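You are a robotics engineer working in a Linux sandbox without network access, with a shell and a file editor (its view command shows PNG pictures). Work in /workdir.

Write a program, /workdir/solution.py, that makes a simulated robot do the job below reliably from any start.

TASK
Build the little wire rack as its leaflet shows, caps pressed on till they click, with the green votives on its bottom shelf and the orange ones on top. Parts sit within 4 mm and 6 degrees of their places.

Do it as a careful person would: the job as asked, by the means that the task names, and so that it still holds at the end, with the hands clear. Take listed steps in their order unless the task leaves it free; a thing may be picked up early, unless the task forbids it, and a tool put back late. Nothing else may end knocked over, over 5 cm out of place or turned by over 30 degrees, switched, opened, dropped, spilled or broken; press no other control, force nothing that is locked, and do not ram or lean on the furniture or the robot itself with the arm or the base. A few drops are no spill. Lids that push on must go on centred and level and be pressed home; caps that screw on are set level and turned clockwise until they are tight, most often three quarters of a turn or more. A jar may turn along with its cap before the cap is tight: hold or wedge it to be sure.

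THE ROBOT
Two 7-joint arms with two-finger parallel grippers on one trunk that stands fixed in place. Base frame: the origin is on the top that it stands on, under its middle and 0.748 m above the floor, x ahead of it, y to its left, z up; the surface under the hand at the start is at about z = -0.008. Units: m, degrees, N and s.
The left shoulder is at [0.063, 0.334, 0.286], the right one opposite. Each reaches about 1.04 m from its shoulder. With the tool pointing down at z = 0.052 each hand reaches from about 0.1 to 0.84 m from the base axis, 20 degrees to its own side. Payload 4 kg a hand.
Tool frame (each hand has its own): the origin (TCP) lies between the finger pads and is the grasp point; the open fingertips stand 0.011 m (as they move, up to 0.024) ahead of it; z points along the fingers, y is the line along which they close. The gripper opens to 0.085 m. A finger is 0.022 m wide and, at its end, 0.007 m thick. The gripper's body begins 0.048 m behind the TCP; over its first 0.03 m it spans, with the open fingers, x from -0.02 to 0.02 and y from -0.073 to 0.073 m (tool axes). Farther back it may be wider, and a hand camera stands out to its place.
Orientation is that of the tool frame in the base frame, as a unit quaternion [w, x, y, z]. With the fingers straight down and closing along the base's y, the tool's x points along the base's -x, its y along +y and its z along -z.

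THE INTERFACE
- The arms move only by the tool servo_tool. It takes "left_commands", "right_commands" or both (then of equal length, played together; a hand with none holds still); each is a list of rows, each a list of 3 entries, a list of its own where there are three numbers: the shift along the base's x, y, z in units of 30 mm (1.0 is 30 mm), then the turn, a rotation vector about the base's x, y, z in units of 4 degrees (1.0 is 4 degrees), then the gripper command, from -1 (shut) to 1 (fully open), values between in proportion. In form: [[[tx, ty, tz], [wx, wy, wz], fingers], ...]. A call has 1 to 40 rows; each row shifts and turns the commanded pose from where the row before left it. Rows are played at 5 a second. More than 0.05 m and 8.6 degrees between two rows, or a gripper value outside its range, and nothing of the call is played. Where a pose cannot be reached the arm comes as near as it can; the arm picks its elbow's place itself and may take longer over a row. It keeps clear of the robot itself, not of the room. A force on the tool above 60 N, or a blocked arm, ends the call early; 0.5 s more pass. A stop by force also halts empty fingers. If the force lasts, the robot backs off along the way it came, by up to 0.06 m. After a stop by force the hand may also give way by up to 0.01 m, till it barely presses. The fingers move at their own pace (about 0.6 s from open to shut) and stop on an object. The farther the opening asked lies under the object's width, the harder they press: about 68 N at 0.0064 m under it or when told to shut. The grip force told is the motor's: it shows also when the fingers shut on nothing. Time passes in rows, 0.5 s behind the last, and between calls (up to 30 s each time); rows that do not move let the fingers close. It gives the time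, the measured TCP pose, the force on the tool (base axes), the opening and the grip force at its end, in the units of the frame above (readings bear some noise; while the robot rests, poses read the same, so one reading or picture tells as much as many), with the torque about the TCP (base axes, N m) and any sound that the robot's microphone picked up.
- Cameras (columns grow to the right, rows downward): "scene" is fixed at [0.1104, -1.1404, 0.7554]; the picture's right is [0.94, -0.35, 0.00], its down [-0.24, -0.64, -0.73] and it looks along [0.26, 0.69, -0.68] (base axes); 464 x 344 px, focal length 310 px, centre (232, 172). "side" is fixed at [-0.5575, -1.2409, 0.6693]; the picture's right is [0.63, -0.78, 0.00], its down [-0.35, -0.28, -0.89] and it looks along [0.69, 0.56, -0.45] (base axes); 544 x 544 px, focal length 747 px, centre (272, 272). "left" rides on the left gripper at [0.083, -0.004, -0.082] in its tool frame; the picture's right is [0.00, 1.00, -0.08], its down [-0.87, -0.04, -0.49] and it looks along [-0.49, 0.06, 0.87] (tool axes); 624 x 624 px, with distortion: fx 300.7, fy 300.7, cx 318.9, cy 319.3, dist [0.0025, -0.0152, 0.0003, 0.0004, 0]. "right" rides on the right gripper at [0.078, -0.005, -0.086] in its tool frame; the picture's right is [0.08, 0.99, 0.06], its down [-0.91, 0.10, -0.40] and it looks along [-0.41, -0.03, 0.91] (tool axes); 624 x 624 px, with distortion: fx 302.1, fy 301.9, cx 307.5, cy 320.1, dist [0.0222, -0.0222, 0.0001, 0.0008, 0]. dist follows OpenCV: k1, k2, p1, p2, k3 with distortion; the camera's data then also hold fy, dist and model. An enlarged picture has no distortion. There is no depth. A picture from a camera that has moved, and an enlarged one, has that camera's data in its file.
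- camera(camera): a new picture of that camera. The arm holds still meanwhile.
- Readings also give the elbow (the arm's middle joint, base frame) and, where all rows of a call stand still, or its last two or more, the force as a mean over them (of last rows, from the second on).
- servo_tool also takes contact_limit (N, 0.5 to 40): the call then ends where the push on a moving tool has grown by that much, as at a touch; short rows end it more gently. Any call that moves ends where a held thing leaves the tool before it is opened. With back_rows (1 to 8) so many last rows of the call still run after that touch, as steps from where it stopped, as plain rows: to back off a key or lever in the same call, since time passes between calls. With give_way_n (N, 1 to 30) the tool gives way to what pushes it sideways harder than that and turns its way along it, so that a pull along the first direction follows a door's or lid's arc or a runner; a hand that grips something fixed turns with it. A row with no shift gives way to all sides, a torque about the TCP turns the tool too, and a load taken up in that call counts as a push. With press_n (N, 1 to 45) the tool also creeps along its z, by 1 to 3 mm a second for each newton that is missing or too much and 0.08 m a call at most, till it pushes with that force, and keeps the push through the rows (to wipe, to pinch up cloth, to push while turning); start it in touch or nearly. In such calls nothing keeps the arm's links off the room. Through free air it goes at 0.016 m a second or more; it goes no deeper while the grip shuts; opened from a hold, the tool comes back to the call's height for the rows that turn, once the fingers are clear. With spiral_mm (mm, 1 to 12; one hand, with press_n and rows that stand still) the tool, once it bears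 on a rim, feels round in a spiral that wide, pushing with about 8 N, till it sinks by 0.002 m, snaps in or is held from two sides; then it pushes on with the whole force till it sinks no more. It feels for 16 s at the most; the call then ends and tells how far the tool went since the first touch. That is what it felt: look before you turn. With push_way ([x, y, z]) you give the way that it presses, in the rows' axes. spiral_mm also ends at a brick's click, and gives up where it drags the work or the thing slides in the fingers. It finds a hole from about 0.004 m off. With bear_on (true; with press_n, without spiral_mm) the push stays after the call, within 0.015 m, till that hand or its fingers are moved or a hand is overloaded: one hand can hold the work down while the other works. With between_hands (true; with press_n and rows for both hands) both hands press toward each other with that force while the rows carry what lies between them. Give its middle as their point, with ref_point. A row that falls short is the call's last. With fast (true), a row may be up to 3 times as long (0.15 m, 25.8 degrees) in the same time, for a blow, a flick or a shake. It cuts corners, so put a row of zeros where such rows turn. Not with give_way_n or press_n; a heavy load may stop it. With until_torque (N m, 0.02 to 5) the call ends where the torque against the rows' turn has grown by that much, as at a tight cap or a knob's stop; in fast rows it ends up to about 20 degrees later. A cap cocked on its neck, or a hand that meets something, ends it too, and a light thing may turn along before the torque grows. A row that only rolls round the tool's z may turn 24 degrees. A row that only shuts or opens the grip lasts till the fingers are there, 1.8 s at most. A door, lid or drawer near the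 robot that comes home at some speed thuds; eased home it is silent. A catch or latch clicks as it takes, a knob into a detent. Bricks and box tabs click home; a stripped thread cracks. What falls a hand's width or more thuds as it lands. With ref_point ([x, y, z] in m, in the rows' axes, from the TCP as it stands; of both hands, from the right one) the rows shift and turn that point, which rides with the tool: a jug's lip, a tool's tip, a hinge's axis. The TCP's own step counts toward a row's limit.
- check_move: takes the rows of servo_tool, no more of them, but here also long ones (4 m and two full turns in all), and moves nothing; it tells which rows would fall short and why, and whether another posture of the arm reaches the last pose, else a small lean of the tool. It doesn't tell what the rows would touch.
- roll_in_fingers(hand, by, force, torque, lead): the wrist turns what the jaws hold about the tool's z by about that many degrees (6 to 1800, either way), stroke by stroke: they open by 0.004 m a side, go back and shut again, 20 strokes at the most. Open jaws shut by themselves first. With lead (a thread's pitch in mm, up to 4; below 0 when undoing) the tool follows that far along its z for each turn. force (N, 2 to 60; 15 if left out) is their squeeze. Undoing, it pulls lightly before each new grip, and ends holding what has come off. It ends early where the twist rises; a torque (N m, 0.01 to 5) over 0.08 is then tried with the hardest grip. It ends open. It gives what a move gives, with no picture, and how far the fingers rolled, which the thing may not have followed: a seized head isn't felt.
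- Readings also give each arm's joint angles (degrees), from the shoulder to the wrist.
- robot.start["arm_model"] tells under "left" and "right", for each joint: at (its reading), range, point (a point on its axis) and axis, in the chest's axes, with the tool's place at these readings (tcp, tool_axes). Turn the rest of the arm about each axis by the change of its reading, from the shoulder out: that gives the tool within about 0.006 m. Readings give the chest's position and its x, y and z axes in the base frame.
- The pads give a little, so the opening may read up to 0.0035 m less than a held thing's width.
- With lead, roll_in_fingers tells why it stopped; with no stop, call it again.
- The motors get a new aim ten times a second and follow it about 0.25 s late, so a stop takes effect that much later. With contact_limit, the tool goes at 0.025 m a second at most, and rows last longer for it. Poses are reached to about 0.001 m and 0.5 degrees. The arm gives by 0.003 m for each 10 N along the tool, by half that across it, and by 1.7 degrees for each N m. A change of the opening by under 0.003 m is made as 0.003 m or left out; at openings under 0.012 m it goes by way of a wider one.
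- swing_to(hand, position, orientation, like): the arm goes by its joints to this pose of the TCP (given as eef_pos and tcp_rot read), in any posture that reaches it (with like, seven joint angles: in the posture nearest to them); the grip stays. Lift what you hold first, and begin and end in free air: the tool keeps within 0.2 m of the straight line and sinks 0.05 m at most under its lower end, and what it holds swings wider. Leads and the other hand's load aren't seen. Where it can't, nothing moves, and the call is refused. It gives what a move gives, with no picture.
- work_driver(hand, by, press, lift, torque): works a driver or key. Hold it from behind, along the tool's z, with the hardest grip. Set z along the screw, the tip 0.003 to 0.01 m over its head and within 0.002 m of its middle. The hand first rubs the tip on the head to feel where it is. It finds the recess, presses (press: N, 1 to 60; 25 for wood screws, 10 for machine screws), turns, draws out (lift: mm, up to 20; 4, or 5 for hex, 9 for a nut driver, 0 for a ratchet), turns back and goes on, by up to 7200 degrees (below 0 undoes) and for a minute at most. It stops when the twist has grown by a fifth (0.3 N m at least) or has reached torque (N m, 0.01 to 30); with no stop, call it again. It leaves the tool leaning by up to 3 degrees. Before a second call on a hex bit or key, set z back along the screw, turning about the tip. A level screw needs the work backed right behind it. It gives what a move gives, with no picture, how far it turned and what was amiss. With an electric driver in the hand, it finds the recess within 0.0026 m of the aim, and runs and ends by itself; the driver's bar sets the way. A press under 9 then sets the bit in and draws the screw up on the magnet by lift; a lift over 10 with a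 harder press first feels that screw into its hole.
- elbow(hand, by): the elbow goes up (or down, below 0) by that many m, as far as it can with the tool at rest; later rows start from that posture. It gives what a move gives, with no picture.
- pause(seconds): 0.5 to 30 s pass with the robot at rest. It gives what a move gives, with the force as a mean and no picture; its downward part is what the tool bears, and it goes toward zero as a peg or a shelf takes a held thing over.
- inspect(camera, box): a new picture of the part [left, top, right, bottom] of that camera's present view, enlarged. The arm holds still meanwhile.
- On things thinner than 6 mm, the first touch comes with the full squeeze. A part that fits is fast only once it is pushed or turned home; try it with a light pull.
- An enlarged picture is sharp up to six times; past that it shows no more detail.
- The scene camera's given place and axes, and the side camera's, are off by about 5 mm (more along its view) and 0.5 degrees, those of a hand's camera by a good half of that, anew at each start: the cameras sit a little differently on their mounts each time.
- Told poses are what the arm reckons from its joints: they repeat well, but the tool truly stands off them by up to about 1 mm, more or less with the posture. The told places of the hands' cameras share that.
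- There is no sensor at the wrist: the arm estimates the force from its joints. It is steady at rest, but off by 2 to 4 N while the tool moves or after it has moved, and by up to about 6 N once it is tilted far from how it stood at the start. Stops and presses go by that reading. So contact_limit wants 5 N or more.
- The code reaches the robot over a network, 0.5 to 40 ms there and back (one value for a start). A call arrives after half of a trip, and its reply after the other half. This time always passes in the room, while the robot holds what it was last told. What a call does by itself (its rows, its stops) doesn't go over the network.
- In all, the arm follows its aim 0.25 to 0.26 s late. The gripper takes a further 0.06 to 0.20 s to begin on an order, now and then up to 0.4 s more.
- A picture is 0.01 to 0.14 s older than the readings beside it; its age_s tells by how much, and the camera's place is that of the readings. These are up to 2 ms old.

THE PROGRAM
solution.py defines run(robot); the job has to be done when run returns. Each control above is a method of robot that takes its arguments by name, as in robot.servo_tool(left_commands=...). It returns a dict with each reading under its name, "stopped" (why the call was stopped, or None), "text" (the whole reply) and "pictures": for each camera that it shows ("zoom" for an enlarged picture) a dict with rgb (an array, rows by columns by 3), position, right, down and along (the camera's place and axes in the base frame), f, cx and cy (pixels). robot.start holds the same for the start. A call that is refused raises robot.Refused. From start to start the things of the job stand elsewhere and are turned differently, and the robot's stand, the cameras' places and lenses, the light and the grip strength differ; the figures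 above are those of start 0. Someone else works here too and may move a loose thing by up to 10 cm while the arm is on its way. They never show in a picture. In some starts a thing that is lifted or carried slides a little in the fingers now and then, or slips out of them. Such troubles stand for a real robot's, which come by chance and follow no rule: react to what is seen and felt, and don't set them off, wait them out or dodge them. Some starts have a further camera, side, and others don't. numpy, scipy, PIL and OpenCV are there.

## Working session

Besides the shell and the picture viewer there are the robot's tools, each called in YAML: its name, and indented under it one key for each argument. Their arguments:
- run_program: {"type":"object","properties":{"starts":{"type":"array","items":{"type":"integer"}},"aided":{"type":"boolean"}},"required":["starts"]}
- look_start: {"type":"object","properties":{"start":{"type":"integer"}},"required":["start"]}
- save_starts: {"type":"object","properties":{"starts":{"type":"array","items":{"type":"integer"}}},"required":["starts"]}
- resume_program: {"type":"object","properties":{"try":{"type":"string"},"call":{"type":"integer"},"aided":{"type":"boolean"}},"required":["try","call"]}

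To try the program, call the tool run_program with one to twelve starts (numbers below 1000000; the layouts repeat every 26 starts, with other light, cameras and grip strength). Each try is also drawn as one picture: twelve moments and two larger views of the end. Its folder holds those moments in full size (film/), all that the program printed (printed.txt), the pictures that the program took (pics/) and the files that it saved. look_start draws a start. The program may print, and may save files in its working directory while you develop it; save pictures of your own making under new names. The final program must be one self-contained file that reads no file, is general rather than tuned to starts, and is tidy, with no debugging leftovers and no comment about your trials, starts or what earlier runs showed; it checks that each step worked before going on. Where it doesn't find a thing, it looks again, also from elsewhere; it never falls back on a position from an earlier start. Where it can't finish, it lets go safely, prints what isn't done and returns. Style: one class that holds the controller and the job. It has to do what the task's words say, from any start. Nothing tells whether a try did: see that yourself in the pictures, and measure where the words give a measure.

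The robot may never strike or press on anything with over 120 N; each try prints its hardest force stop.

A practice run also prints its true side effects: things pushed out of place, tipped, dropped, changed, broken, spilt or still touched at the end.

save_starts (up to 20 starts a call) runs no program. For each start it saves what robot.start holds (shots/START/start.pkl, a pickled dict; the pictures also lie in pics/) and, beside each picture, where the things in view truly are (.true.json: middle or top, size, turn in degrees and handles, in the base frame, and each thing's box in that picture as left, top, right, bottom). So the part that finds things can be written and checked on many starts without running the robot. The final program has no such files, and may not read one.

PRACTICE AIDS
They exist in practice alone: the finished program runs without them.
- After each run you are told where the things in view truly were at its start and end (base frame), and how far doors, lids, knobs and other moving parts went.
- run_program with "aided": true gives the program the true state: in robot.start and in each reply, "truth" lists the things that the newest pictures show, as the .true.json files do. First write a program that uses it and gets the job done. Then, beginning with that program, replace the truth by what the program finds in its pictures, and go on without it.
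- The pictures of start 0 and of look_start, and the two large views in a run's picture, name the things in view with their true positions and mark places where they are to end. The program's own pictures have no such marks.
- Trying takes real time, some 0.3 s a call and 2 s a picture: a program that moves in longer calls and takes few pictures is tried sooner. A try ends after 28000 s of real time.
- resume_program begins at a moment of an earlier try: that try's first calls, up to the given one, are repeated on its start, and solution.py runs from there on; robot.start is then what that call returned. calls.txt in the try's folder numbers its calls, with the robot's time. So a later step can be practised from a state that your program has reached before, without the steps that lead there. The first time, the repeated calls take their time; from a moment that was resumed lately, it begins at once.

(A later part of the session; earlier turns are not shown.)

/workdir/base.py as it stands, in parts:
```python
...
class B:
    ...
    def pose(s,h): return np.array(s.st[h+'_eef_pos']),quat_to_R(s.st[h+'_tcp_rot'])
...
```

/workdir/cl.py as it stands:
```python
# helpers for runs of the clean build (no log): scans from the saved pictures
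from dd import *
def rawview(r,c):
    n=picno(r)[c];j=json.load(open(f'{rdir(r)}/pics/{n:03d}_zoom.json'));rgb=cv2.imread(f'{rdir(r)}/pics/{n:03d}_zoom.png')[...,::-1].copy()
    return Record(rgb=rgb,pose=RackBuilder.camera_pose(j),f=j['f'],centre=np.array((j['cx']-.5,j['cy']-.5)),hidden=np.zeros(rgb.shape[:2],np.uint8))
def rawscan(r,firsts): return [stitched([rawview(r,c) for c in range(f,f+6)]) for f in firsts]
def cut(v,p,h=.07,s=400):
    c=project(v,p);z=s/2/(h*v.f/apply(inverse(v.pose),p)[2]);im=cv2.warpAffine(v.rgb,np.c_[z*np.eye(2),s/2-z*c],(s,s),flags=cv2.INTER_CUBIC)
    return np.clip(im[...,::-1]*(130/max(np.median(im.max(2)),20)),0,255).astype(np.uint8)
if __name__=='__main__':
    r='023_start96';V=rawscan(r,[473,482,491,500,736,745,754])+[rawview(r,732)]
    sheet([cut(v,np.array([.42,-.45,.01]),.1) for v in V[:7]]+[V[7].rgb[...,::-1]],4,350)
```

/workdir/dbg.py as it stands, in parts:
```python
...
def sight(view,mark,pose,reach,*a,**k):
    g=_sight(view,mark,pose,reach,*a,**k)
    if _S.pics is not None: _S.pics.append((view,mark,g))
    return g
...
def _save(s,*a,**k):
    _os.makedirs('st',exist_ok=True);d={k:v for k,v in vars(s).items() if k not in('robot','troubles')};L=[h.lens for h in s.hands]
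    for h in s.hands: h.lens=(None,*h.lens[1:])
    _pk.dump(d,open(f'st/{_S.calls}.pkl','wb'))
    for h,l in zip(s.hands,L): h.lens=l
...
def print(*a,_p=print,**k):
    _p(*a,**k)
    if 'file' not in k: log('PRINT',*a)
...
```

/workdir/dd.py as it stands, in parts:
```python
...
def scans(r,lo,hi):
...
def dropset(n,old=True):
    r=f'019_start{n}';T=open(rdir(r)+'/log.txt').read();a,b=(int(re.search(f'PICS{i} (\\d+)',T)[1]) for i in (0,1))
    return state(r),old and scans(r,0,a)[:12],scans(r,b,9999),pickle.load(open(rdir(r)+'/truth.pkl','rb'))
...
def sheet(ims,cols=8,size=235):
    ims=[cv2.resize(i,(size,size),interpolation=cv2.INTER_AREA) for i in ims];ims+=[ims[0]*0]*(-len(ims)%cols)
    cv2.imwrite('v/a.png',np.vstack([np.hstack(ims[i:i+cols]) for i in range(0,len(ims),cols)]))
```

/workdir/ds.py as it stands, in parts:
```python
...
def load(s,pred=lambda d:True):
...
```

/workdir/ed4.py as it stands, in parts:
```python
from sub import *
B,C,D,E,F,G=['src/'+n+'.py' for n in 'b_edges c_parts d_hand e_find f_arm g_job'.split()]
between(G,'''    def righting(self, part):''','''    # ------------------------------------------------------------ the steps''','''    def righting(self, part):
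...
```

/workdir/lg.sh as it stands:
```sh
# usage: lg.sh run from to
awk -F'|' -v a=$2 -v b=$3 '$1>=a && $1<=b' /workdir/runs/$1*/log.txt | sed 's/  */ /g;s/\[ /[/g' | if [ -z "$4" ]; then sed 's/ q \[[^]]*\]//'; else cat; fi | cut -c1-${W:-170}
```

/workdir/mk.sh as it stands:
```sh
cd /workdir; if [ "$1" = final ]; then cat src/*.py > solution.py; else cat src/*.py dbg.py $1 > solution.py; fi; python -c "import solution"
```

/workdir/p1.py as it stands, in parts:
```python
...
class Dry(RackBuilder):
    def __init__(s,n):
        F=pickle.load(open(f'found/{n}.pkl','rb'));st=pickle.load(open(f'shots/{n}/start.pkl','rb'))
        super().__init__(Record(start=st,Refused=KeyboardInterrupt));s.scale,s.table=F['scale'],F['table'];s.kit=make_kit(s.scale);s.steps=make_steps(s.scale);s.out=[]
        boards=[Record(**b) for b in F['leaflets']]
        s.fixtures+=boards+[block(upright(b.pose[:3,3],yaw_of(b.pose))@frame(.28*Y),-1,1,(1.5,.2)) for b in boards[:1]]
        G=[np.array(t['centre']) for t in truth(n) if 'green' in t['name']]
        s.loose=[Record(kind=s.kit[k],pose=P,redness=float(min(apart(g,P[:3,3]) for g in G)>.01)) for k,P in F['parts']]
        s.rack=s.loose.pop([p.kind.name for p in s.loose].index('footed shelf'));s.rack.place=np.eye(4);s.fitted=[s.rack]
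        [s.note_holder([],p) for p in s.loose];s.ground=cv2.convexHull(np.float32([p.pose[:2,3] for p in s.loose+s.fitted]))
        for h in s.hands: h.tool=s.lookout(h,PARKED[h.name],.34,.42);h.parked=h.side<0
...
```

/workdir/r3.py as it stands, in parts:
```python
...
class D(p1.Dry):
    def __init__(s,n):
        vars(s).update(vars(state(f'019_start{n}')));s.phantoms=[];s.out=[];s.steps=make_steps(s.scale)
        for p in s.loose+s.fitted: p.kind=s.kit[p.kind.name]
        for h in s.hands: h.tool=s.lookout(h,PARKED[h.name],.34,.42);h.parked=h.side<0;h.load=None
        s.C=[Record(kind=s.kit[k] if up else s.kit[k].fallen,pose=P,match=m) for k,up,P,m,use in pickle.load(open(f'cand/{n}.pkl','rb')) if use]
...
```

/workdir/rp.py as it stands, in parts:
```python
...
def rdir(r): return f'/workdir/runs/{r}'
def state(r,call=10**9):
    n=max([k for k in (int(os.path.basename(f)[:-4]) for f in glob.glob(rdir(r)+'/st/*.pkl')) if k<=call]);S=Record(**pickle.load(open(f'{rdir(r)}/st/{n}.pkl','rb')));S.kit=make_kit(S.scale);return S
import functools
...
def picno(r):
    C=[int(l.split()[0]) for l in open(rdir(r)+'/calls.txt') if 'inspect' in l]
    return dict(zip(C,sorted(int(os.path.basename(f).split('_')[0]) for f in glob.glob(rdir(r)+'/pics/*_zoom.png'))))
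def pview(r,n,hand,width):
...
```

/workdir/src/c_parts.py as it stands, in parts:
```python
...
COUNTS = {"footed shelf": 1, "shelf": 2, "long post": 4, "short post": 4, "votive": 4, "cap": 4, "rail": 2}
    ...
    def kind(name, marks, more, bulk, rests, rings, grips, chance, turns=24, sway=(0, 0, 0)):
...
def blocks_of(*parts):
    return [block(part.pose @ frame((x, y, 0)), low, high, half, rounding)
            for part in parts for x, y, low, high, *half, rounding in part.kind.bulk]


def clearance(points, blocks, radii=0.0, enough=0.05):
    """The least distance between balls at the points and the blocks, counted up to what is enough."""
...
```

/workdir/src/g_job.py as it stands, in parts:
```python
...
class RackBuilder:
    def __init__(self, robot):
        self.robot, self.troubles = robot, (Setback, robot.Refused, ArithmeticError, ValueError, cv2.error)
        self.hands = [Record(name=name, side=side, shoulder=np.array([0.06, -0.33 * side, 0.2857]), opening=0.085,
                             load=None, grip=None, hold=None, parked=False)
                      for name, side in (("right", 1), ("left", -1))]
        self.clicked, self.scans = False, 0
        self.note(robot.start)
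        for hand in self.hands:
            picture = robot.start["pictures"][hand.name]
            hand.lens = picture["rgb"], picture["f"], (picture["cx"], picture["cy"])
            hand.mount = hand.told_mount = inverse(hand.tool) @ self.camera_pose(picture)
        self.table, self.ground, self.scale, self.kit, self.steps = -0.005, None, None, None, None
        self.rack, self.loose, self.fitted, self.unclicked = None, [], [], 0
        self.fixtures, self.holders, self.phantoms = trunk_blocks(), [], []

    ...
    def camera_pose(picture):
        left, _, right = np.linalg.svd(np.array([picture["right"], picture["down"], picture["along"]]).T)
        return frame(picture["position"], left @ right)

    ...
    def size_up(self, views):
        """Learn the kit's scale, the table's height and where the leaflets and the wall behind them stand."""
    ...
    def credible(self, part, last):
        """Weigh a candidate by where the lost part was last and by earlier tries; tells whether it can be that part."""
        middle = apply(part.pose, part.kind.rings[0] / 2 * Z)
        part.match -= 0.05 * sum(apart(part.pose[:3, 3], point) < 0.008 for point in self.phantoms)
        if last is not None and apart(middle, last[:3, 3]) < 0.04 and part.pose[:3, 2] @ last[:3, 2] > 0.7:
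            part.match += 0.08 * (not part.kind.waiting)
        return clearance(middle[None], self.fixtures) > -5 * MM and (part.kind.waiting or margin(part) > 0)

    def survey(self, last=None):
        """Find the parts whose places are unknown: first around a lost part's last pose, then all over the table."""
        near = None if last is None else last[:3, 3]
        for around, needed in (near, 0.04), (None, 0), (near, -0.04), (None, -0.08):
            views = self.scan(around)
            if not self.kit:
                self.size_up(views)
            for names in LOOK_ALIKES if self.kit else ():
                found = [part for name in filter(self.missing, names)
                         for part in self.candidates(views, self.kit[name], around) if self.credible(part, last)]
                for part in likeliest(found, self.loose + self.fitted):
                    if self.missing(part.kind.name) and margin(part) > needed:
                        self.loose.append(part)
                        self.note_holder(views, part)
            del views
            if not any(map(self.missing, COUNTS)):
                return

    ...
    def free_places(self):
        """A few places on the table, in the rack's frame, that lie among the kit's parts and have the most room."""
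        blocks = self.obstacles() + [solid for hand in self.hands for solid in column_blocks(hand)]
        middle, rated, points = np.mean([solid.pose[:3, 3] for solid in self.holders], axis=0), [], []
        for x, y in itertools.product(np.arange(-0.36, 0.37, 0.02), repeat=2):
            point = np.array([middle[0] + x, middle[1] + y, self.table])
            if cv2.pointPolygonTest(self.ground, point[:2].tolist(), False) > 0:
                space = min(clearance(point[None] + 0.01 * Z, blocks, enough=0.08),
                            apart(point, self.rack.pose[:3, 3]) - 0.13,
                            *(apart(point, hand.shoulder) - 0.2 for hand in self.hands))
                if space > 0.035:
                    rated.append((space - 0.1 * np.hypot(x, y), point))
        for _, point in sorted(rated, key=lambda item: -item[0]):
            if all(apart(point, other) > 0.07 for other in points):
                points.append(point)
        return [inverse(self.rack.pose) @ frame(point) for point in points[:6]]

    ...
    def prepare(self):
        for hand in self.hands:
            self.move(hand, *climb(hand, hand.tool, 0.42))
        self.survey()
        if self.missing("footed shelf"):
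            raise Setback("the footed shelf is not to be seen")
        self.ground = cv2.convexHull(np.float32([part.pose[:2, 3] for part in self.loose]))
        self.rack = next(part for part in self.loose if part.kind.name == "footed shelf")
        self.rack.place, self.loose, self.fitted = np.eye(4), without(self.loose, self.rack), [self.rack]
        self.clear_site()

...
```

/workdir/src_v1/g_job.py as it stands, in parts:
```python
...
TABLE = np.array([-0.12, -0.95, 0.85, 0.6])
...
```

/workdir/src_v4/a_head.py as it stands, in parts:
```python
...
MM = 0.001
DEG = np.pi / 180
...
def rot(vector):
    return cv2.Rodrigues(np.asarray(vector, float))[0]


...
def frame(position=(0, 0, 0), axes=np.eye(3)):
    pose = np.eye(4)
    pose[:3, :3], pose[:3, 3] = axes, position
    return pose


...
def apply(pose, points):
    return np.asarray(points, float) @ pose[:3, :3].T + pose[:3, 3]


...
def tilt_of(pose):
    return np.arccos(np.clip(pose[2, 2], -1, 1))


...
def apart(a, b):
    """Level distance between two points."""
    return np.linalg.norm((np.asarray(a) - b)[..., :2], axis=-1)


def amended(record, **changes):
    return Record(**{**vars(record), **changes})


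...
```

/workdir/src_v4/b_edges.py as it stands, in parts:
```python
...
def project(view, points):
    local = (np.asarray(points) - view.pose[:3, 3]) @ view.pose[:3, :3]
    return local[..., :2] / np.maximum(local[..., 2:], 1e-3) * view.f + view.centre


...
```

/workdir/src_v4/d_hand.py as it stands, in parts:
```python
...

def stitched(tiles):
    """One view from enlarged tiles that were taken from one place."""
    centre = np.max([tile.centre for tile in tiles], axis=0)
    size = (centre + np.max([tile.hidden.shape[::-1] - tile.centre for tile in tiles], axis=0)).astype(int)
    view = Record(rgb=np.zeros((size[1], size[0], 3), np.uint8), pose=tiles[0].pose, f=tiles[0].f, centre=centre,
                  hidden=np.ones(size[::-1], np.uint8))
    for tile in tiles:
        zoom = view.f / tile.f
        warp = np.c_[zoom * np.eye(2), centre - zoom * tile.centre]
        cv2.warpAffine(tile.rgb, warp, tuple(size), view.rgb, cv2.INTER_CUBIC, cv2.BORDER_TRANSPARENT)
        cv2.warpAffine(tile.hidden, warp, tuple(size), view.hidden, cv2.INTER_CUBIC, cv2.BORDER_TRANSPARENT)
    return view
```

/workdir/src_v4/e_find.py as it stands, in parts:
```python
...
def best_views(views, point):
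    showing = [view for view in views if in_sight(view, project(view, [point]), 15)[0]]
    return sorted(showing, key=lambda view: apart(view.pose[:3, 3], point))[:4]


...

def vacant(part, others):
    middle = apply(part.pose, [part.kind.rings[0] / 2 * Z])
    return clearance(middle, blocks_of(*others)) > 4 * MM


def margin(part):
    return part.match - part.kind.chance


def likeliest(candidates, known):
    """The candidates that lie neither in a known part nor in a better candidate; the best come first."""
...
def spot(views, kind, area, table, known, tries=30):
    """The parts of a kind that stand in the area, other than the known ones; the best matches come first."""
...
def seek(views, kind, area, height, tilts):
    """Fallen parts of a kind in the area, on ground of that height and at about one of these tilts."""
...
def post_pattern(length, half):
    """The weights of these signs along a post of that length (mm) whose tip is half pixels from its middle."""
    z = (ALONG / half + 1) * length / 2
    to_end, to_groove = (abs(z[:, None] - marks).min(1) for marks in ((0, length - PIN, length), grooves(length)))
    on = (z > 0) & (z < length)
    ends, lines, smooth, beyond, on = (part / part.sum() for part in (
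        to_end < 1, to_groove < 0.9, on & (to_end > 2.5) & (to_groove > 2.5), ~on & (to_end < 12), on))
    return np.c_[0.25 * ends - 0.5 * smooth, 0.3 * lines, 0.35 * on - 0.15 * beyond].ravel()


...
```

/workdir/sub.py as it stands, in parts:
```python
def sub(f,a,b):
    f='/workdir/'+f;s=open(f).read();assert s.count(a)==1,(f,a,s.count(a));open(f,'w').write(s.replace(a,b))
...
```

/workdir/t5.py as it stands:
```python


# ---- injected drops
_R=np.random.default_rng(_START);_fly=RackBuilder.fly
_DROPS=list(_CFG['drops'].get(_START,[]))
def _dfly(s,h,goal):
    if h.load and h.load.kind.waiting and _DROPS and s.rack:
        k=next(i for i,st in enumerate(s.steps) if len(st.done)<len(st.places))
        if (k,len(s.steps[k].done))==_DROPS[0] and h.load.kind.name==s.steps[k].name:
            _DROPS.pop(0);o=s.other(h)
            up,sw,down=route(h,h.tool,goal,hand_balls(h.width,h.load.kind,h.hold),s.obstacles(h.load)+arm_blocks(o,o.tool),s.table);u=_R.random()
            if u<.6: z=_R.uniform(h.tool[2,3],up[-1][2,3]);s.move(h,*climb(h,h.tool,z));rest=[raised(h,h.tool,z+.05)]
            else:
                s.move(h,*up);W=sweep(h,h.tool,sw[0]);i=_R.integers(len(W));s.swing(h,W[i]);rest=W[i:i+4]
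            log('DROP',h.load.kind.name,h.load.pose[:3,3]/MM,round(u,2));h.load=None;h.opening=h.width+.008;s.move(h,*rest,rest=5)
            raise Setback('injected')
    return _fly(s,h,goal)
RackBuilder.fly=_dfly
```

```bash
cd /workdir && grep -v -E "^\S+     s" runs/026_start96/log.txt | cut -c1-230 | head -40
```

```text
599|840 CAND cap 1 near [('3', 403, -449, 6, 'up'), ('-26', 498, -489, 7, 'up'), ('-37', 495, -510, 6, 'up')] cpu 82
599|840 SURVEY 0.9314 -3.8 [('vo', 90), ('vo', 90), ('ra', 80), ('ra', 77), ('ca', 64)] MB 162 real 902
599|840     [('vo', 541, -145), ('vo', 278, 41), ('ra', 383, -653), ('ra', 419, -662), ('ca', 398, -442)]
599|840 PLAN cap right [ 398.1 -442.0    5.9] cost 11.4 tilt 0 0 part 90 90 ASIDE
613|904 SEAT True [ 0.2 -0.2 -0.4]
651|928 CAND cap 1 near [('8', 230, -557, 6, 'up'), ('-37', 137, -372, 7, 'up'), ('-37', 111, -367, 6, 'up')] cpu 150
651|928 SURVEY 0.9314 -3.8 [('vo', 90), ('vo', 90), ('ra', 80), ('ra', 77), ('ca', 72)] MB 167 real 1045
651|928     [('vo', 541, -145), ('vo', 278, 41), ('ra', 383, -653), ('ra', 419, -662), ('ca', 220, -554)]
651|928 CARRY False
651|928 PLAN cap right [ 220.5 -553.8    5.9] cost 8.0 tilt 30 60 part 90 0 ASIDE
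666|993 SEAT True [ 0.5  0.7 -0.3]
708|1030 CAND cap 1 near [('36', 437, -114, 6, 'up'), ('-32', 205, -215, 6, 'up'), ('-37', 398, -244, 6, 'up')] cpu 152
708|1030 SURVEY 0.9314 -3.8 [('vo', 90), ('vo', 90), ('ra', 80), ('ra', 77), ('ca', 88)] MB 167 real 1135
708|1030     [('vo', 541, -145), ('vo', 278, 41), ('ra', 383, -653), ('ra', 419, -662), ('ca', 437, -114)]
708|1030 CARRY False
708|1030 STEP cap
720|1045   M find_rack #1 NONE 17 80 23 82
763|1069   M find_rack #5 NONE 17 72 26 86
816|1114   M find_rack #9 NONE 19 72 32 85
858|1144 !! find_rack the rack is not to be found
858|1144 PRINT Stopped: the rack is not to be found.
862|1152 PRINT Not done: 1 x cap not fitted, 2 x rail not fitted, 2 x orange votive not fitted.
862|1152 END real 1254 cpu 157 MB 167
```

```bash
cd /workdir && head -1 runs/026_start96/calls.txt; grep -E " 10(29|30|31)\.[0-9] s" runs/026_start96/calls.txt | tail -3; ls runs/026_start96/st; echo "{'state':('025_start96',563),'then':'''
for h in s.hands: h.opening=min(h.width,.085)*(h.width>.002);h.grip=None;h.parked=False
s.set_rack(s.rack.pose@upright((0,0,0),np.pi));[p for p in s.loose if p.kind.name=='cap'][0].pose=frame((.437,-.114,s.table))'''}" > cfg.txt; sh mk.sh
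```

```text
1 2.6 s servo_tool
749 1029.8 s inspect
750 1029.8 s inspect
751 1030.9 s servo_tool
599.pkl
615.pkl
651.pkl
668.pkl
```

resume_program:
  try: "026_start96"
  call: 750

```text
start 96: the program ran to its end; ended at 4482 s after 3441 calls; force stops 0; side effects: rack cap3 on the floor; chafer base was pushed out of place; picture: runs/027_start96/film.png
truly, at the start (base frame, m): footed wire shelf middle [0.225, -0.308, 0.012], turned -102.0 degrees; long post middle [0.358, -0.255, 0.065], turned -177.0 degrees; long post middle [0.381, -0.534, 0.065], turned 39.0 degrees; long post middle [0.344, -0.49, 0.065], turned -101.0 degrees; long post middle [0.357, -0.314, 0.065], turned -4.0 degrees; small wire shelf middle [0.191, -0.104, 0.002], turned -8.0 degrees; short post middle [0.37, -0.287, 0.052], turned 167.0 degrees; short post middle [0.387, -0.242, 0.052], turned 178.0 degrees; short post middle [0.415, -0.478, 0.052], turned -55.0 degrees; short post middle [0.371, -0.506, 0.052], turned 44.0 degrees; small wire shelf middle [0.206, -0.604, 0.002], turned 70.0 degrees; guard rail middle [0.42, -0.661, 0.02], turned 78.0 degrees; guard rail middle [0.384, -0.653, 0.02], turned 78.0 degrees; green votive middle [0.398, -0.399, 0.019], turned 53.0 degrees; green votive middle [0.409, 0.006, 0.019], turned 14.0 degrees; orange votive middle [0.278, 0.042, 0.019], turned -84.0 degrees
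truly, at the end (base frame, m): footed wire shelf middle [0.224, -0.308, 0.012], turned -102.0 degrees; long post middle [0.153, -0.394, 0.071], turned 58.0 degrees; long post middle [0.255, -0.415, 0.071], turned -98.0 degrees; long post middle [0.295, -0.223, 0.071], turned 14.0 degrees; small wire shelf middle [0.224, -0.308, 0.18], turned -102.0 degrees; short post middle [0.295, -0.222, 0.157], turned -175.0 degrees; short post middle [0.255, -0.415, 0.157], turned 137.0 degrees; short post middle [0.192, -0.202, 0.157], turned 8.0 degrees; short post middle [0.152, -0.394, 0.157], turned 32.0 degrees; small wire shelf middle [0.224, -0.308, 0.107], turned -102.0 degrees; guard rail middle [0.42, -0.661, 0.02], turned 78.0 degrees; guard rail middle [0.384, -0.653, 0.02], turned 78.0 degrees; green votive middle [0.217, -0.34, 0.038], turned 45.0 degrees; green votive middle [0.231, -0.276, 0.038], turned -12.0 degrees; orange votive middle [0.278, 0.042, 0.019], turned -84.0 degrees; orange votive middle [0.541, -0.145, 0.019], turned 139.0 degrees
Setback: a cap is not where it should be; looking again.
Setback: a cap would not go into its place; looking again.
Setback: the fingers got no hold on a cap; looking again.
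Setback: the fingers got no hold on a cap; looking again.
Setback: a cap would not go into its place; looking again.
Setback: a cap is not where it should be; looking again.
Setback: the fingers got no hold on a cap; looking again.
Setback: the fingers got no hold on a cap; looking again.
Stopped: no cap is to be seen where a hand can take it.
Not done: 1 x cap not fitted, 2 x rail not fitted, 2 x orange votive not fitted.
```

```bash
cd /workdir; grep -v -E "^\S+     (s|\[)" runs/027_start96/log.txt | grep -v CAND | sed "s/('vo', 90), ('vo', 90), ('ra', 80), ('ra', 77), //" | cut -c1-150 | head -60
```

```text
563|0 PLAN cap right [ 437.0 -114.0   -3.8] cost 2.6 tilt 9 9 part 0 0 
572|1048   M locate #1 NONE 3
572|1048 !! locate a cap is not where it should be
572|1048 !! pick a cap is not where it should be
572|1048 PRINT Setback: a cap is not where it should be; looking again.
882|1326 SURVEY 0.9314 -3.8 [('ca', 58)] MB 276 real 622
882|1326 CARRY False
882|1326 PLAN cap right [270.3 331.7  16.7] cost 1.9 tilt 0 0 part 180 180 ASIDE
901|1401 SEAT True [-0.2 -0.0  3.0]
939|1423 SURVEY 0.9314 -3.8 [('ca', 61)] MB 276 real 780
939|1423 CARRY False
939|1423 PLAN cap right [ 237.8 -554.2   16.1] cost 1.4 tilt 5 9 part 170 170 ASIDE
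953|1483 SEAT True [ 0.0 -0.3  6.9]
1142|1650 SURVEY 0.9314 -3.8 [('ca', 54)] MB 278 real 1165
1142|1650 CARRY False
1142|1650 PLAN cap right [ 404.7 -504.2   41.6] cost 1.5 tilt 10 16 part 156 156 ASIDE
1154|1703 SEAT False [-0.7  1.0 21.3]
1160|1712 SEAT False [-0.3  0.8 21.2]
1168|1726 SEAT False [ 0.9 -0.3 11.7]
1169|1727 !! put a cap would not go into its place
1169|1727 PRINT Setback: a cap would not go into its place; looking again.
1176|1740 SEAT True [ 0.8 -0.1  0.5]
1477|1996 SURVEY 0.9314 -3.8 [('ca', 46)] MB 278 real 1710
1477|1996 CARRY False
1477|1996 STEP cap
1489|2041   M find_rack #2 [-1.0 -0.0 -0.2  0.0  0.0  0.4] 78/0.2/1 85/0.3/-0 70/0.3/-1 81/0.2/-0
1489|2041 PLAN cap right [ 414.0 -391.8   -3.1] cost 2.7 tilt 9 9 part 0 0 
1493|2048   M locate #6 [-2.2  9.1  0.3  0.0  0.0  0.0] 38/0.0/5
1495|2052 !! pick the fingers got no hold on a cap
1495|2052 PRINT Setback: the fingers got no hold on a cap; looking again.
1645|2164 SURVEY 0.9314 -3.8 [('ca', 52)] MB 278 real 1950
1645|2164 CARRY False
1645|2164 STEP cap
1657|2209   M find_rack #7 [-0.1  0.1 -0.0  0.0  0.0 -0.0] 79/0.2/1 84/0.3/-0 67/0.4/-1 83/0.2/-0
1657|2209 PLAN cap right [ 414.7 -391.0   -3.2] cost 4.7 tilt 9 9 part 0 0 
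1661|2216   M locate #11 [-3.0  9.0  0.2  0.0  0.0  0.0] 38/0.0/4
1663|2220 !! pick the fingers got no hold on a cap
1663|2220 PRINT Setback: the fingers got no hold on a cap; looking again.
1857|2398 SURVEY 0.9314 -3.8 [('ca', 53)] MB 278 real 2309
1857|2398 CARRY False
1857|2398 PLAN cap right [ 406.2 -505.4   39.7] cost 2.2 tilt 12 12 part 152 152 ASIDE
1873|2458 SEAT False [-1.2  1.2 22.4]
1879|2469 SEAT False [-1.1  0.1 23.3]
1885|2480 SEAT False [-0.6  0.5 21.9]
1886|2481 !! put a cap would not go into its place
1886|2481 PRINT Setback: a cap would not go into its place; looking again.
1893|2496 SEAT True [ 0.1 -0.3  5.0]
2194|2756 SURVEY 0.9314 -3.8 [('vo', 90), ('vo', 90), ('ra', 80), ('ra', 77)] MB 278 real 2858
2194|2756 CARRY False
2194|2756 STEP cap
2206|2800   M find_rack #12 [0.1 0.1 0.2 0.0 0.0 0.0] 77/0.2/1 84/0.3/-0 71/0.3/-1 81/0.2/-0
2667|3158 SURVEY 0.9314 -3.8 [('vo', 94), ('vo', 88), ('ra', 80), ('ra', 78), ('ca', 55)] MB 279 real 3400
2667|3158 STEP cap
2678|3201   M find_rack #16 [ 0.0 -0.0  0.1  0.0  0.0  0.0] 76/0.2/1 83/0.3/-0 70/0.3/-1 77/0.2/-1
2678|3201 PLAN cap right [ 405.0 -508.2   12.2] cost 8.0 tilt 9 9 part 0 0 
2682|3211   M locate #20 NONE 24
2682|3211 !! locate a cap is not where it should be
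2682|3211 !! pick a cap is not where it should be
2682|3211 PRINT Setback: a cap is not where it should be; looking again.
2871|3380 SURVEY 0.9314 -3.8 [('vo', 94), ('vo', 88), ('ra', 80), ('ra', 78), ('ca', 49)] MB 279 real 3797
```

```bash
cd /workdir && ls runs/027_start96/film runs/026_start96/film | tr '\n' ' '; grep CAND runs/027_start96/log.txt | head -4 | cut -c1-160; python - <<'EOF'
import cv2,glob,numpy as np
A=sorted(glob.glob('runs/027_start96/film/*'));B=sorted(glob.glob('runs/026_start96/film/*'))
ims=[cv2.imread(f)[:,50:590] for f in (B[-1],A[0])]+[cv2.resize(cv2.imread('runs/027_start96/o/001.jpg'),(400,400))]
cv2.imwrite('v/a.png',np.hstack(ims))
EOF
```

```text
runs/026_start96/film: 00_0s.png 01_35s.png 02_68s.png 03_134s.png 04_192s.png 05_268s.png 06_374s.png 07_518s.png 08_690s.png 09_871s.png 10_1019s.png 11_1152s.png  runs/027_start96/film: 00_819s.png 01_967s.png 02_1154s.png 03_1280s.png 04_1536s.png 05_1806s.png 06_2134s.png 07_2519s.png 08_2940s.png 09_3263s.png 10_3822s.png 11_4482s.png 608|1065 CAND cap 1 near [('-37', 396, -245, 6, 'up'), ('-18', 515, -244, 20, 'up'), ('-32', 511, -346, 20, 'up')] cpu 82
720|1158 CAND cap 1 all [('-19', 498, 271, 6, 'up'), ('-25', 717, 493, 6, 'up'), ('-26', 653, 528, 6, 'up')] cpu 128
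765|1226 CAND cap 1 near [('-31', 205, -216, 6, 'up'), ('-33', 588, -275, 6, 'up'), ('-37', 397, -245, 6, 'up')] cpu 196
882|1326 CAND cap 1 all [('-17', 728, 239, 6, 'up'), ('-18', 464, 297, 6, 'up'), ('-30', 262, 559, 7, 'up')] cpu 243
```

View /workdir/v/a.png

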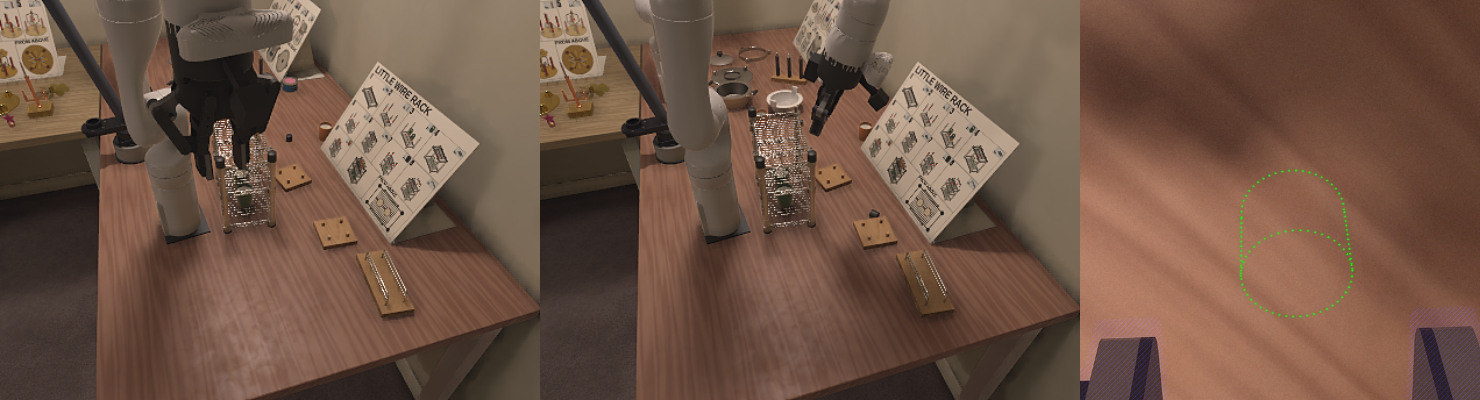

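```bash
cd /workdir && python - <<'EOF'
import cv2,glob,numpy as np
A=sorted(glob.glob('runs/027_start96/film/*'))
cv2.imwrite('v/a.png',np.hstack([cv2.imread(f)[:,100:560] for f in (A[1],A[2])]))
EOF
sh lg.sh 026_start96 600 616 | cut -c1-130; ls runs/027_start96/pics | head -3
```

```text
600|870 servo r [547.1 -442.6 340.3] F [-0.3 0.1 -0.7] w 0.0 59.7 
601|876 swing r [402.9 -450.8 199.8] F [-0.8 0.1 1.1] w 0.0 59.5 
602|878 servo r [403.7 -450.9 83.3] F [-0.2 -0.7 2.0] w 0.0 59.2 
603|879 servo r [403.3 -450.9 62.7] F [0.8 0.3 0.9] w 36.0 0.0 
604|882 servo r [403.4 -450.8 22.7] F [-0.5 1.2 0.9] w 36.0 0.0 
605|884 servo r [403.4 -450.8 22.9] F [-0.3 0.7 1.6] w 25.6 74.8 
606|885 servo r [403.3 -450.7 57.7] F [-0.9 -0.4 2.1] w 25.6 74.8 
607|887 servo r [403.0 -450.7 200.4] F [-0.3 0.5 2.2] w 25.6 74.8 
608|894 swing r [236.9 -553.6 199.8] F [-1.5 -1.1 0.4] w 19.2 74.8 
609|896 servo r [237.1 -553.7 87.9] F [-1.3 -0.5 0.7] w 19.2 74.8 
610|898 servo r [237.1 -553.6 62.8] F [-1.9 0.1 0.7] w 19.2 74.9 
611|900 servo r [237.2 -553.7 40.4] F [-2.3 -1.0 1.4] w 19.2 74.8 
612|902 servo r [237.5 -554.0 32.6] F [-1.0 -1.4 -0.2] w 19.2 74.5 
613|904 servo r [237.3 -553.8 22.5] F [-1.2 -0.9 0.9] w 19.2 74.2 * {'stopped': 'touch'}
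613|904 SEAT True [0.2 -0.2 -0.4]
614|906 servo r [237.3 -553.7 22.4] F [-1.4 -0.7 0.6] w 36.0 0.0 
615|908 servo r [237.2 -553.7 83.0] F [-1.4 0.8 1.3] w 36.0 0.0 
616|910 servo r [237.6 -553.8 199.6] F [-1.3 0.1 1.4] w 36.0 0.1 
1000_zoom.json
1000_zoom.png
1001_zoom.json
```

View /workdir/v/a.png

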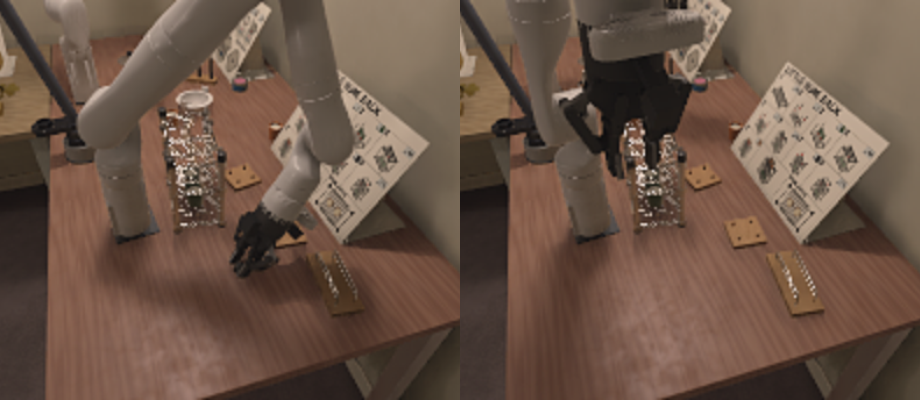

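```bash
cd /workdir && cat > r6.py <<'EOF'
from cl import *
import cl
r='027_start96';C=[int(l.split()[0])-187 for l in open(rdir(r)+'/calls.txt') if 'inspect' in l]
P=sorted(int(os.path.basename(f).split('_')[0]) for f in glob.glob(rdir(r)+'/pics/*_zoom.png'));M=dict(zip(C[-len(P):],P));cl.picno=lambda r:M
def look(lo,hi,p,h=.05):
    p=np.array(p)*MM;best=None
    for c in M:
        if lo<c<=hi:
            j=json.load(open(f'{rdir(r)}/pics/{M[c]:03d}_zoom.json'));v=Record(pose=RackBuilder.camera_pose(j),f=j['f'],centre=np.array((j['cx'],j['cy'])))
            if abs(project(v,p)-312).max()<270 and (best is None or apart(v.pose[:3,3],p)<best[0]): best=apart(v.pose[:3,3],p),c
    return cut(cl.rawview(r,best[1]),p,h)
sheet([look(572,882,(270,332,6),.08),look(901,939,(238,-554,6)),look(953,1142,(405,-504,30)),look(1176,1477,(414,-392,6))],4,300)
EOF
python r6.py
```

```text
(no output)
```

View /workdir/v/a.png

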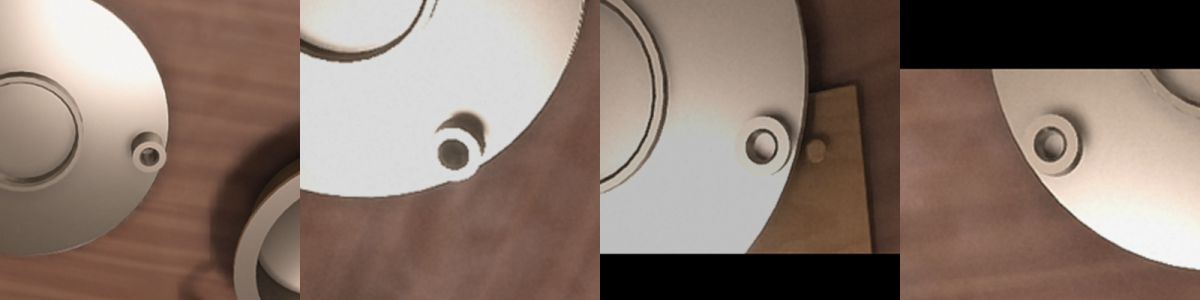

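```bash
cd /workdir && cat > ed5.py <<'EOF'
from sub import *
B,C,D,E,F,G=['src/'+n+'.py' for n in 'b_edges c_parts d_hand e_find f_arm g_job'.split()]
sub(D,'''def stitched(tiles):''','''def halved(view):
    return amended(view, rgb=cv2.pyrDown(view.rgb), hidden=view.hidden[::2, ::2].copy(), f=view.f / 2,
                   centre=view.centre / 2)


def stitched(tiles):''')
sub(E,'''def vacant(part, others):
    middle = apply(part.pose, [part.kind.rings[0] / 2 * Z])
    return clearance(middle, blocks_of(*others)) > 4 * MM
''','''def middle_of(part):
    return apply(part.pose, part.kind.rings[0] / 2 * Z)


def vacant(part, others):
    return clearance(middle_of(part)[None], blocks_of(*others)) > 4 * MM


def trace_of(part, views):
    """How well the part's outline shows in other views than those it was found in."""
    mark = Record(shape=part.kind.whole, offset=np.zeros(3))
    sightings = [sight(view, mark, part.pose, 2 * MM) for view in best_views(views, middle_of(part))[:2]]
    return np.mean([seen.match for seen in sightings if seen] or 0)


def beyond(points, point):
    """How far the point lies outside the level outline round the points; below 0 if it is inside."""
    return -cv2.pointPolygonTest(cv2.convexHull(np.float32(points)[:, :2].copy()), point[:2].tolist(), True)
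''')
sub(E,'''    ends, lines, smooth, beyond, on = (''','''    ends, lines, smooth, past, on = (''')
sub(E,'0.15 * beyond]','0.15 * past]')
sub(G,'''        self.table, self.ground, self.scale, self.kit, self.steps = -0.005, None, None, None, None
''','''        self.table, self.scale, self.kit, self.steps = -0.005, None, None, None
        self.at_first = Record(views=[], middles=[], corners=[])
''')
sub(G,'''        middle = apply(part.pose, part.kind.rings[0] / 2 * Z)
''','''        middle = middle_of(part)
''')
sub(G,'''    def survey(self, last=None):''','''    def foreign(self, part):
        """Whether the candidate is some other thing, which stood apart from the kit before the work began."""
        first = self.at_first
        return first.corners and beyond(first.corners, middle_of(part)) > 0.04 and trace_of(part, first.views) > 0.25

    def survey(self, last=None):''')
sub(G,'''            if not self.kit:
                self.size_up(views)
''','''            if not self.kit:
                self.size_up(views)
                self.at_first.views = [halved(view) for view in views]
''')
sub(G,'''and margin(part) > needed:''','''and margin(part) > needed and not self.foreign(part):''')
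sub(G,'''if cv2.pointPolygonTest(self.ground, point[:2].tolist(), False) > 0:''','''if beyond(self.at_first.middles, point) < 0:''')
sub(G,'''        self.ground = cv2.convexHull(np.float32([part.pose[:2, 3] for part in self.loose]))
''','''        self.at_first.middles = [middle_of(part) for part in self.loose]
        if not any(map(self.missing, COUNTS)):
            self.at_first.corners = [point for part in self.loose for mark in part.kind.waiting
                                     for point in apply(part.pose, mark.offset + mark.shape.at[::4])]
''')
sub('p1.py',"s.ground=cv2.convexHull(np.float32([p.pose[:2,3] for p in s.loose+s.fitted]))","s.at_first.middles=[p.pose[:3,3] for p in s.loose+s.fitted]")
sub('r3.py',"s.phantoms=[];","s.phantoms=[];s.at_first=Record(middles=s.ground[:,0]);")
sub('dbg.py',"L=[h.lens for h in s.hands]","L=[h.lens for h in s.hands];d['at_first']=amended(s.at_first,views=[])")
EOF
python ed5.py && sed -i 's/first\.corners/first.edges/g; s/middles=\[\], corners=\[\]/middles=[], edges=[]/' src/g_job.py && sed -i 's/^                                     for point in apply(part.pose, mark.offset + mark.shape.at\[::4\])/                                   for point in apply(part.pose, mark.offset + mark.shape.at[::4])/' src/g_job.py && echo '{}' > cfg.txt && sh mk.sh && cat > r7.py <<'EOF'
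# foreign(): true fallen parts (run 019) and phantoms (no part missing)
from r3 import *
def first(r):
    c=min(int(os.path.basename(f)[:-4]) for f in glob.glob(rdir(r)+'/st/*.pkl'));S=state(r,c)
    return S,[halved(v) for v in scans(r,0,125)[:12]]
def edges(parts): return [q for p in parts for m in p.kind.waiting for q in apply(p.pose,m.offset+m.shape.at[::4])]
for n in map(int,sys.argv[1:]):
    d=D(n);S,old=first(f'019_start{n}');F=pickle.load(open(f'found/{n}.pkl','rb'));E=edges([Record(kind=d.kit[k],pose=P) for k,P in F['parts']])
    f=lambda p:f'{p.kind.name[:2]}{100*margin(p):.0f}/{beyond(E,middle_of(p))/MM:.0f}/T{100*trace_of(p,old):.0f}'
    out=[f(p) for p in d.C if margin(p)>0 and beyond(E,middle_of(p))>-.0]
    V=dropset(n,0)[2];P=[]
    for k in 'cap','votive':
        P+=[p for p in spot(V,d.kit[k],TABLE,d.table,[]) if margin(p)>-.08]+[p for p in seek(V,d.kit[k].fallen,TABLE,d.table,(90,180)) if margin(p)>-.03]
    P+=[p for p in spot(V,d.kit['short post'],TABLE,d.table,[]) if margin(p)>-.08]
    print(n,'TRUE',*out,'| ALL',*[f(p) for p in likeliest(P,[]) if beyond(E,middle_of(p))>0 and d.credible(amended(p,match=1),None)],flush=True);del V,old
EOF
(python r7.py 1 3 4 6 8 10 > s6a.txt 2>&1 &); timeout 570 python r7.py 13 16 18 20 22 24; cat s6a.txt
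```

```text
13 TRUE | ALL
16 TRUE ca25/504/T81 | ALL
18 TRUE sh18/273/T54 | ALL sh18/273/T54 sh8/289/T58 sh6/257/T47 vo3/213/T64 ca-2/269/T54 vo-7/106/T50
20 TRUE | ALL sh-2/241/T40
1 TRUE ca5/69/T7 | ALL ca5/69/T7
3 TRUE | ALL
4 TRUE vo7/21/T7 | ALL vo7/21/T7
6 TRUE vo35/39/T8 | ALL vo35/39/T8
```

```bash
cd /workdir && sleep 100; cat s6a.txt | tail -2; cat > r8.py <<'EOF'
import sys;A=sys.argv[1:];sys.argv[1:]=[]
from r7 import *
S,old=first('025_start96');E=edges(S.loose+S.fitted)
p=Record(kind=S.kit['cap'].fallen,pose=frame((.2703,.3317,.0167),rot(np.pi*X)))
print('chafer',beyond(E,middle_of(p)),trace_of(p,old))
d=D(16);print([(p.kind.name,bool(p.kind.waiting),middle_of(p)/MM,tilt_of(p.pose)/DEG,margin(p)) for p in d.C if p.kind.name=='cap'])
EOF
python r8.py
```

```text
6 TRUE vo35/39/T8 | ALL vo35/39/T8
8 TRUE ca32/36/T4 | ALL ca32/36/T4 ca-4/347/T52
chafer 0.26983249173237955 0.5597377262892768
[('cap', True, array([ 210.9 , -678.38,    1.76]), np.float64(0.0), np.float64(0.3047492033062559)), ('cap', True, array([284.24, 513.19,  16.65]), np.float64(0.0), np.float64(0.2529738794191919)), ('cap', False, array([ 465.1 , -660.64,    3.88]), np.float64(84.1869063894816), np.float64(0.026520816081902265))]
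```

```bash
cd /workdir && pkill -f r7.py; python - <<'EOF'
import numpy as np
R=np.random.default_rng(5);N={0:4,1:2,2:1,3:4,4:1,5:4,7:2};D={97:[(0,1),(5,2)]}
for n,steps in zip(range(98,110),[(0,5),(1,4),(3,5),(2,7),(0,7),(1,5),(3,4),(2,5),(0,3),(5,7),(1,3),(0,5)]): D[n]=[(s,int(R.integers(N[s]))) for s in steps]
open('cfg.txt','w').write(repr({'drops':D}));print(D)
EOF
sh mk.sh t5.py
```

```text
{97: [(0, 1), (5, 2)], 98: [(0, 2), (5, 3)], 99: [(1, 0), (4, 0)], 100: [(3, 3), (5, 1)], 101: [(2, 0), (7, 1)], 102: [(0, 2), (7, 0)], 103: [(1, 1), (5, 0)], 104: [(3, 1), (4, 0)], 105: [(2, 0), (5, 1)], 106: [(0, 2), (3, 1)], 107: [(5, 0), (7, 0)], 108: [(1, 0), (3, 0)], 109: [(0, 0), (5, 3)]}
```

run_program:
  starts: [97]

```text
start 97: the program ran to its end; ended at 643 s after 563 calls; force stops 0; side effects: none; picture: runs/028_start97/film.png
truly, at the start (base frame, m): footed wire shelf middle [0.247, -0.223, 0.013], turned -106.0 degrees; long post middle [0.451, -0.142, 0.067], turned 150.0 degrees; long post middle [0.46, -0.185, 0.067], turned -45.0 degrees; long post middle [0.439, -0.335, 0.067], turned -109.0 degrees; long post middle [0.41, -0.147, 0.067], turned -108.0 degrees; small wire shelf middle [0.226, -0.011, 0.003], turned -161.0 degrees; short post middle [0.474, -0.335, 0.054], turned -172.0 degrees; short post middle [0.459, -0.369, 0.054], turned 84.0 degrees; short post middle [0.427, -0.372, 0.054], turned 142.0 degrees; short post middle [0.42, -0.183, 0.054], turned -116.0 degrees; small wire shelf middle [0.114, -0.509, 0.003], turned -165.0 degrees; guard rail middle [0.474, -0.478, 0.022], turned 87.0 degrees; guard rail middle [0.436, -0.476, 0.022], turned 87.0 degrees; green votive middle [0.454, -0.254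, 0.02], turned 18.0 degrees; green votive middle [0.489, 0.13, 0.02], turned 173.0 degrees; orange votive middle [0.408, 0.086, 0.02], turned -11.0 degrees
truly, at the end (base frame, m): footed wire shelf middle [0.247, -0.224, 0.013], turned -107.0 degrees; long post middle [0.514, -0.121, 0.004], turned -6.0 degrees; long post middle [0.269, -0.333, 0.072], turned -62.0 degrees; long post middle [0.225, -0.115, 0.072], turned -51.0 degrees; long post middle [0.326, -0.144, 0.072], turned -110.0 degrees; small wire shelf middle [0.226, -0.011, 0.003], turned -161.0 degrees; short post middle [0.474, -0.335, 0.054], turned -172.0 degrees; short post middle [0.459, -0.369, 0.054], turned 84.0 degrees; short post middle [0.427, -0.372, 0.054], turned 142.0 degrees; short post middle [0.42, -0.183, 0.054], turned -116.0 degrees; small wire shelf middle [0.114, -0.509, 0.003], turned -165.0 degrees; guard rail middle [0.474, -0.478, 0.022], turned 87.0 degrees; guard rail middle [0.436, -0.476, 0.022], turned 87.0 degrees; green votive middle [0.454, -0.254, 0.02], turned 18.0 degrees; green votive middle [0.489, 0.13, 0.02], turned 173.0 degrees; orange votive middle [0.408, 0.086, 0.02], turned -11.0 degrees
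Setback: injected; looking again.
Setback: a long post slipped out of the fingers; looking again.
Stopped: no long post is to be seen where a hand can take it.
Not done: 1 x long post not fitted, 2 x green votive not fitted, 1 x shelf not fitted, 4 x short post not fitted, 1 x shelf not fitted, 4 x cap not fitted, 2 x rail not fitted, 2 x orange votive not fitted.
```

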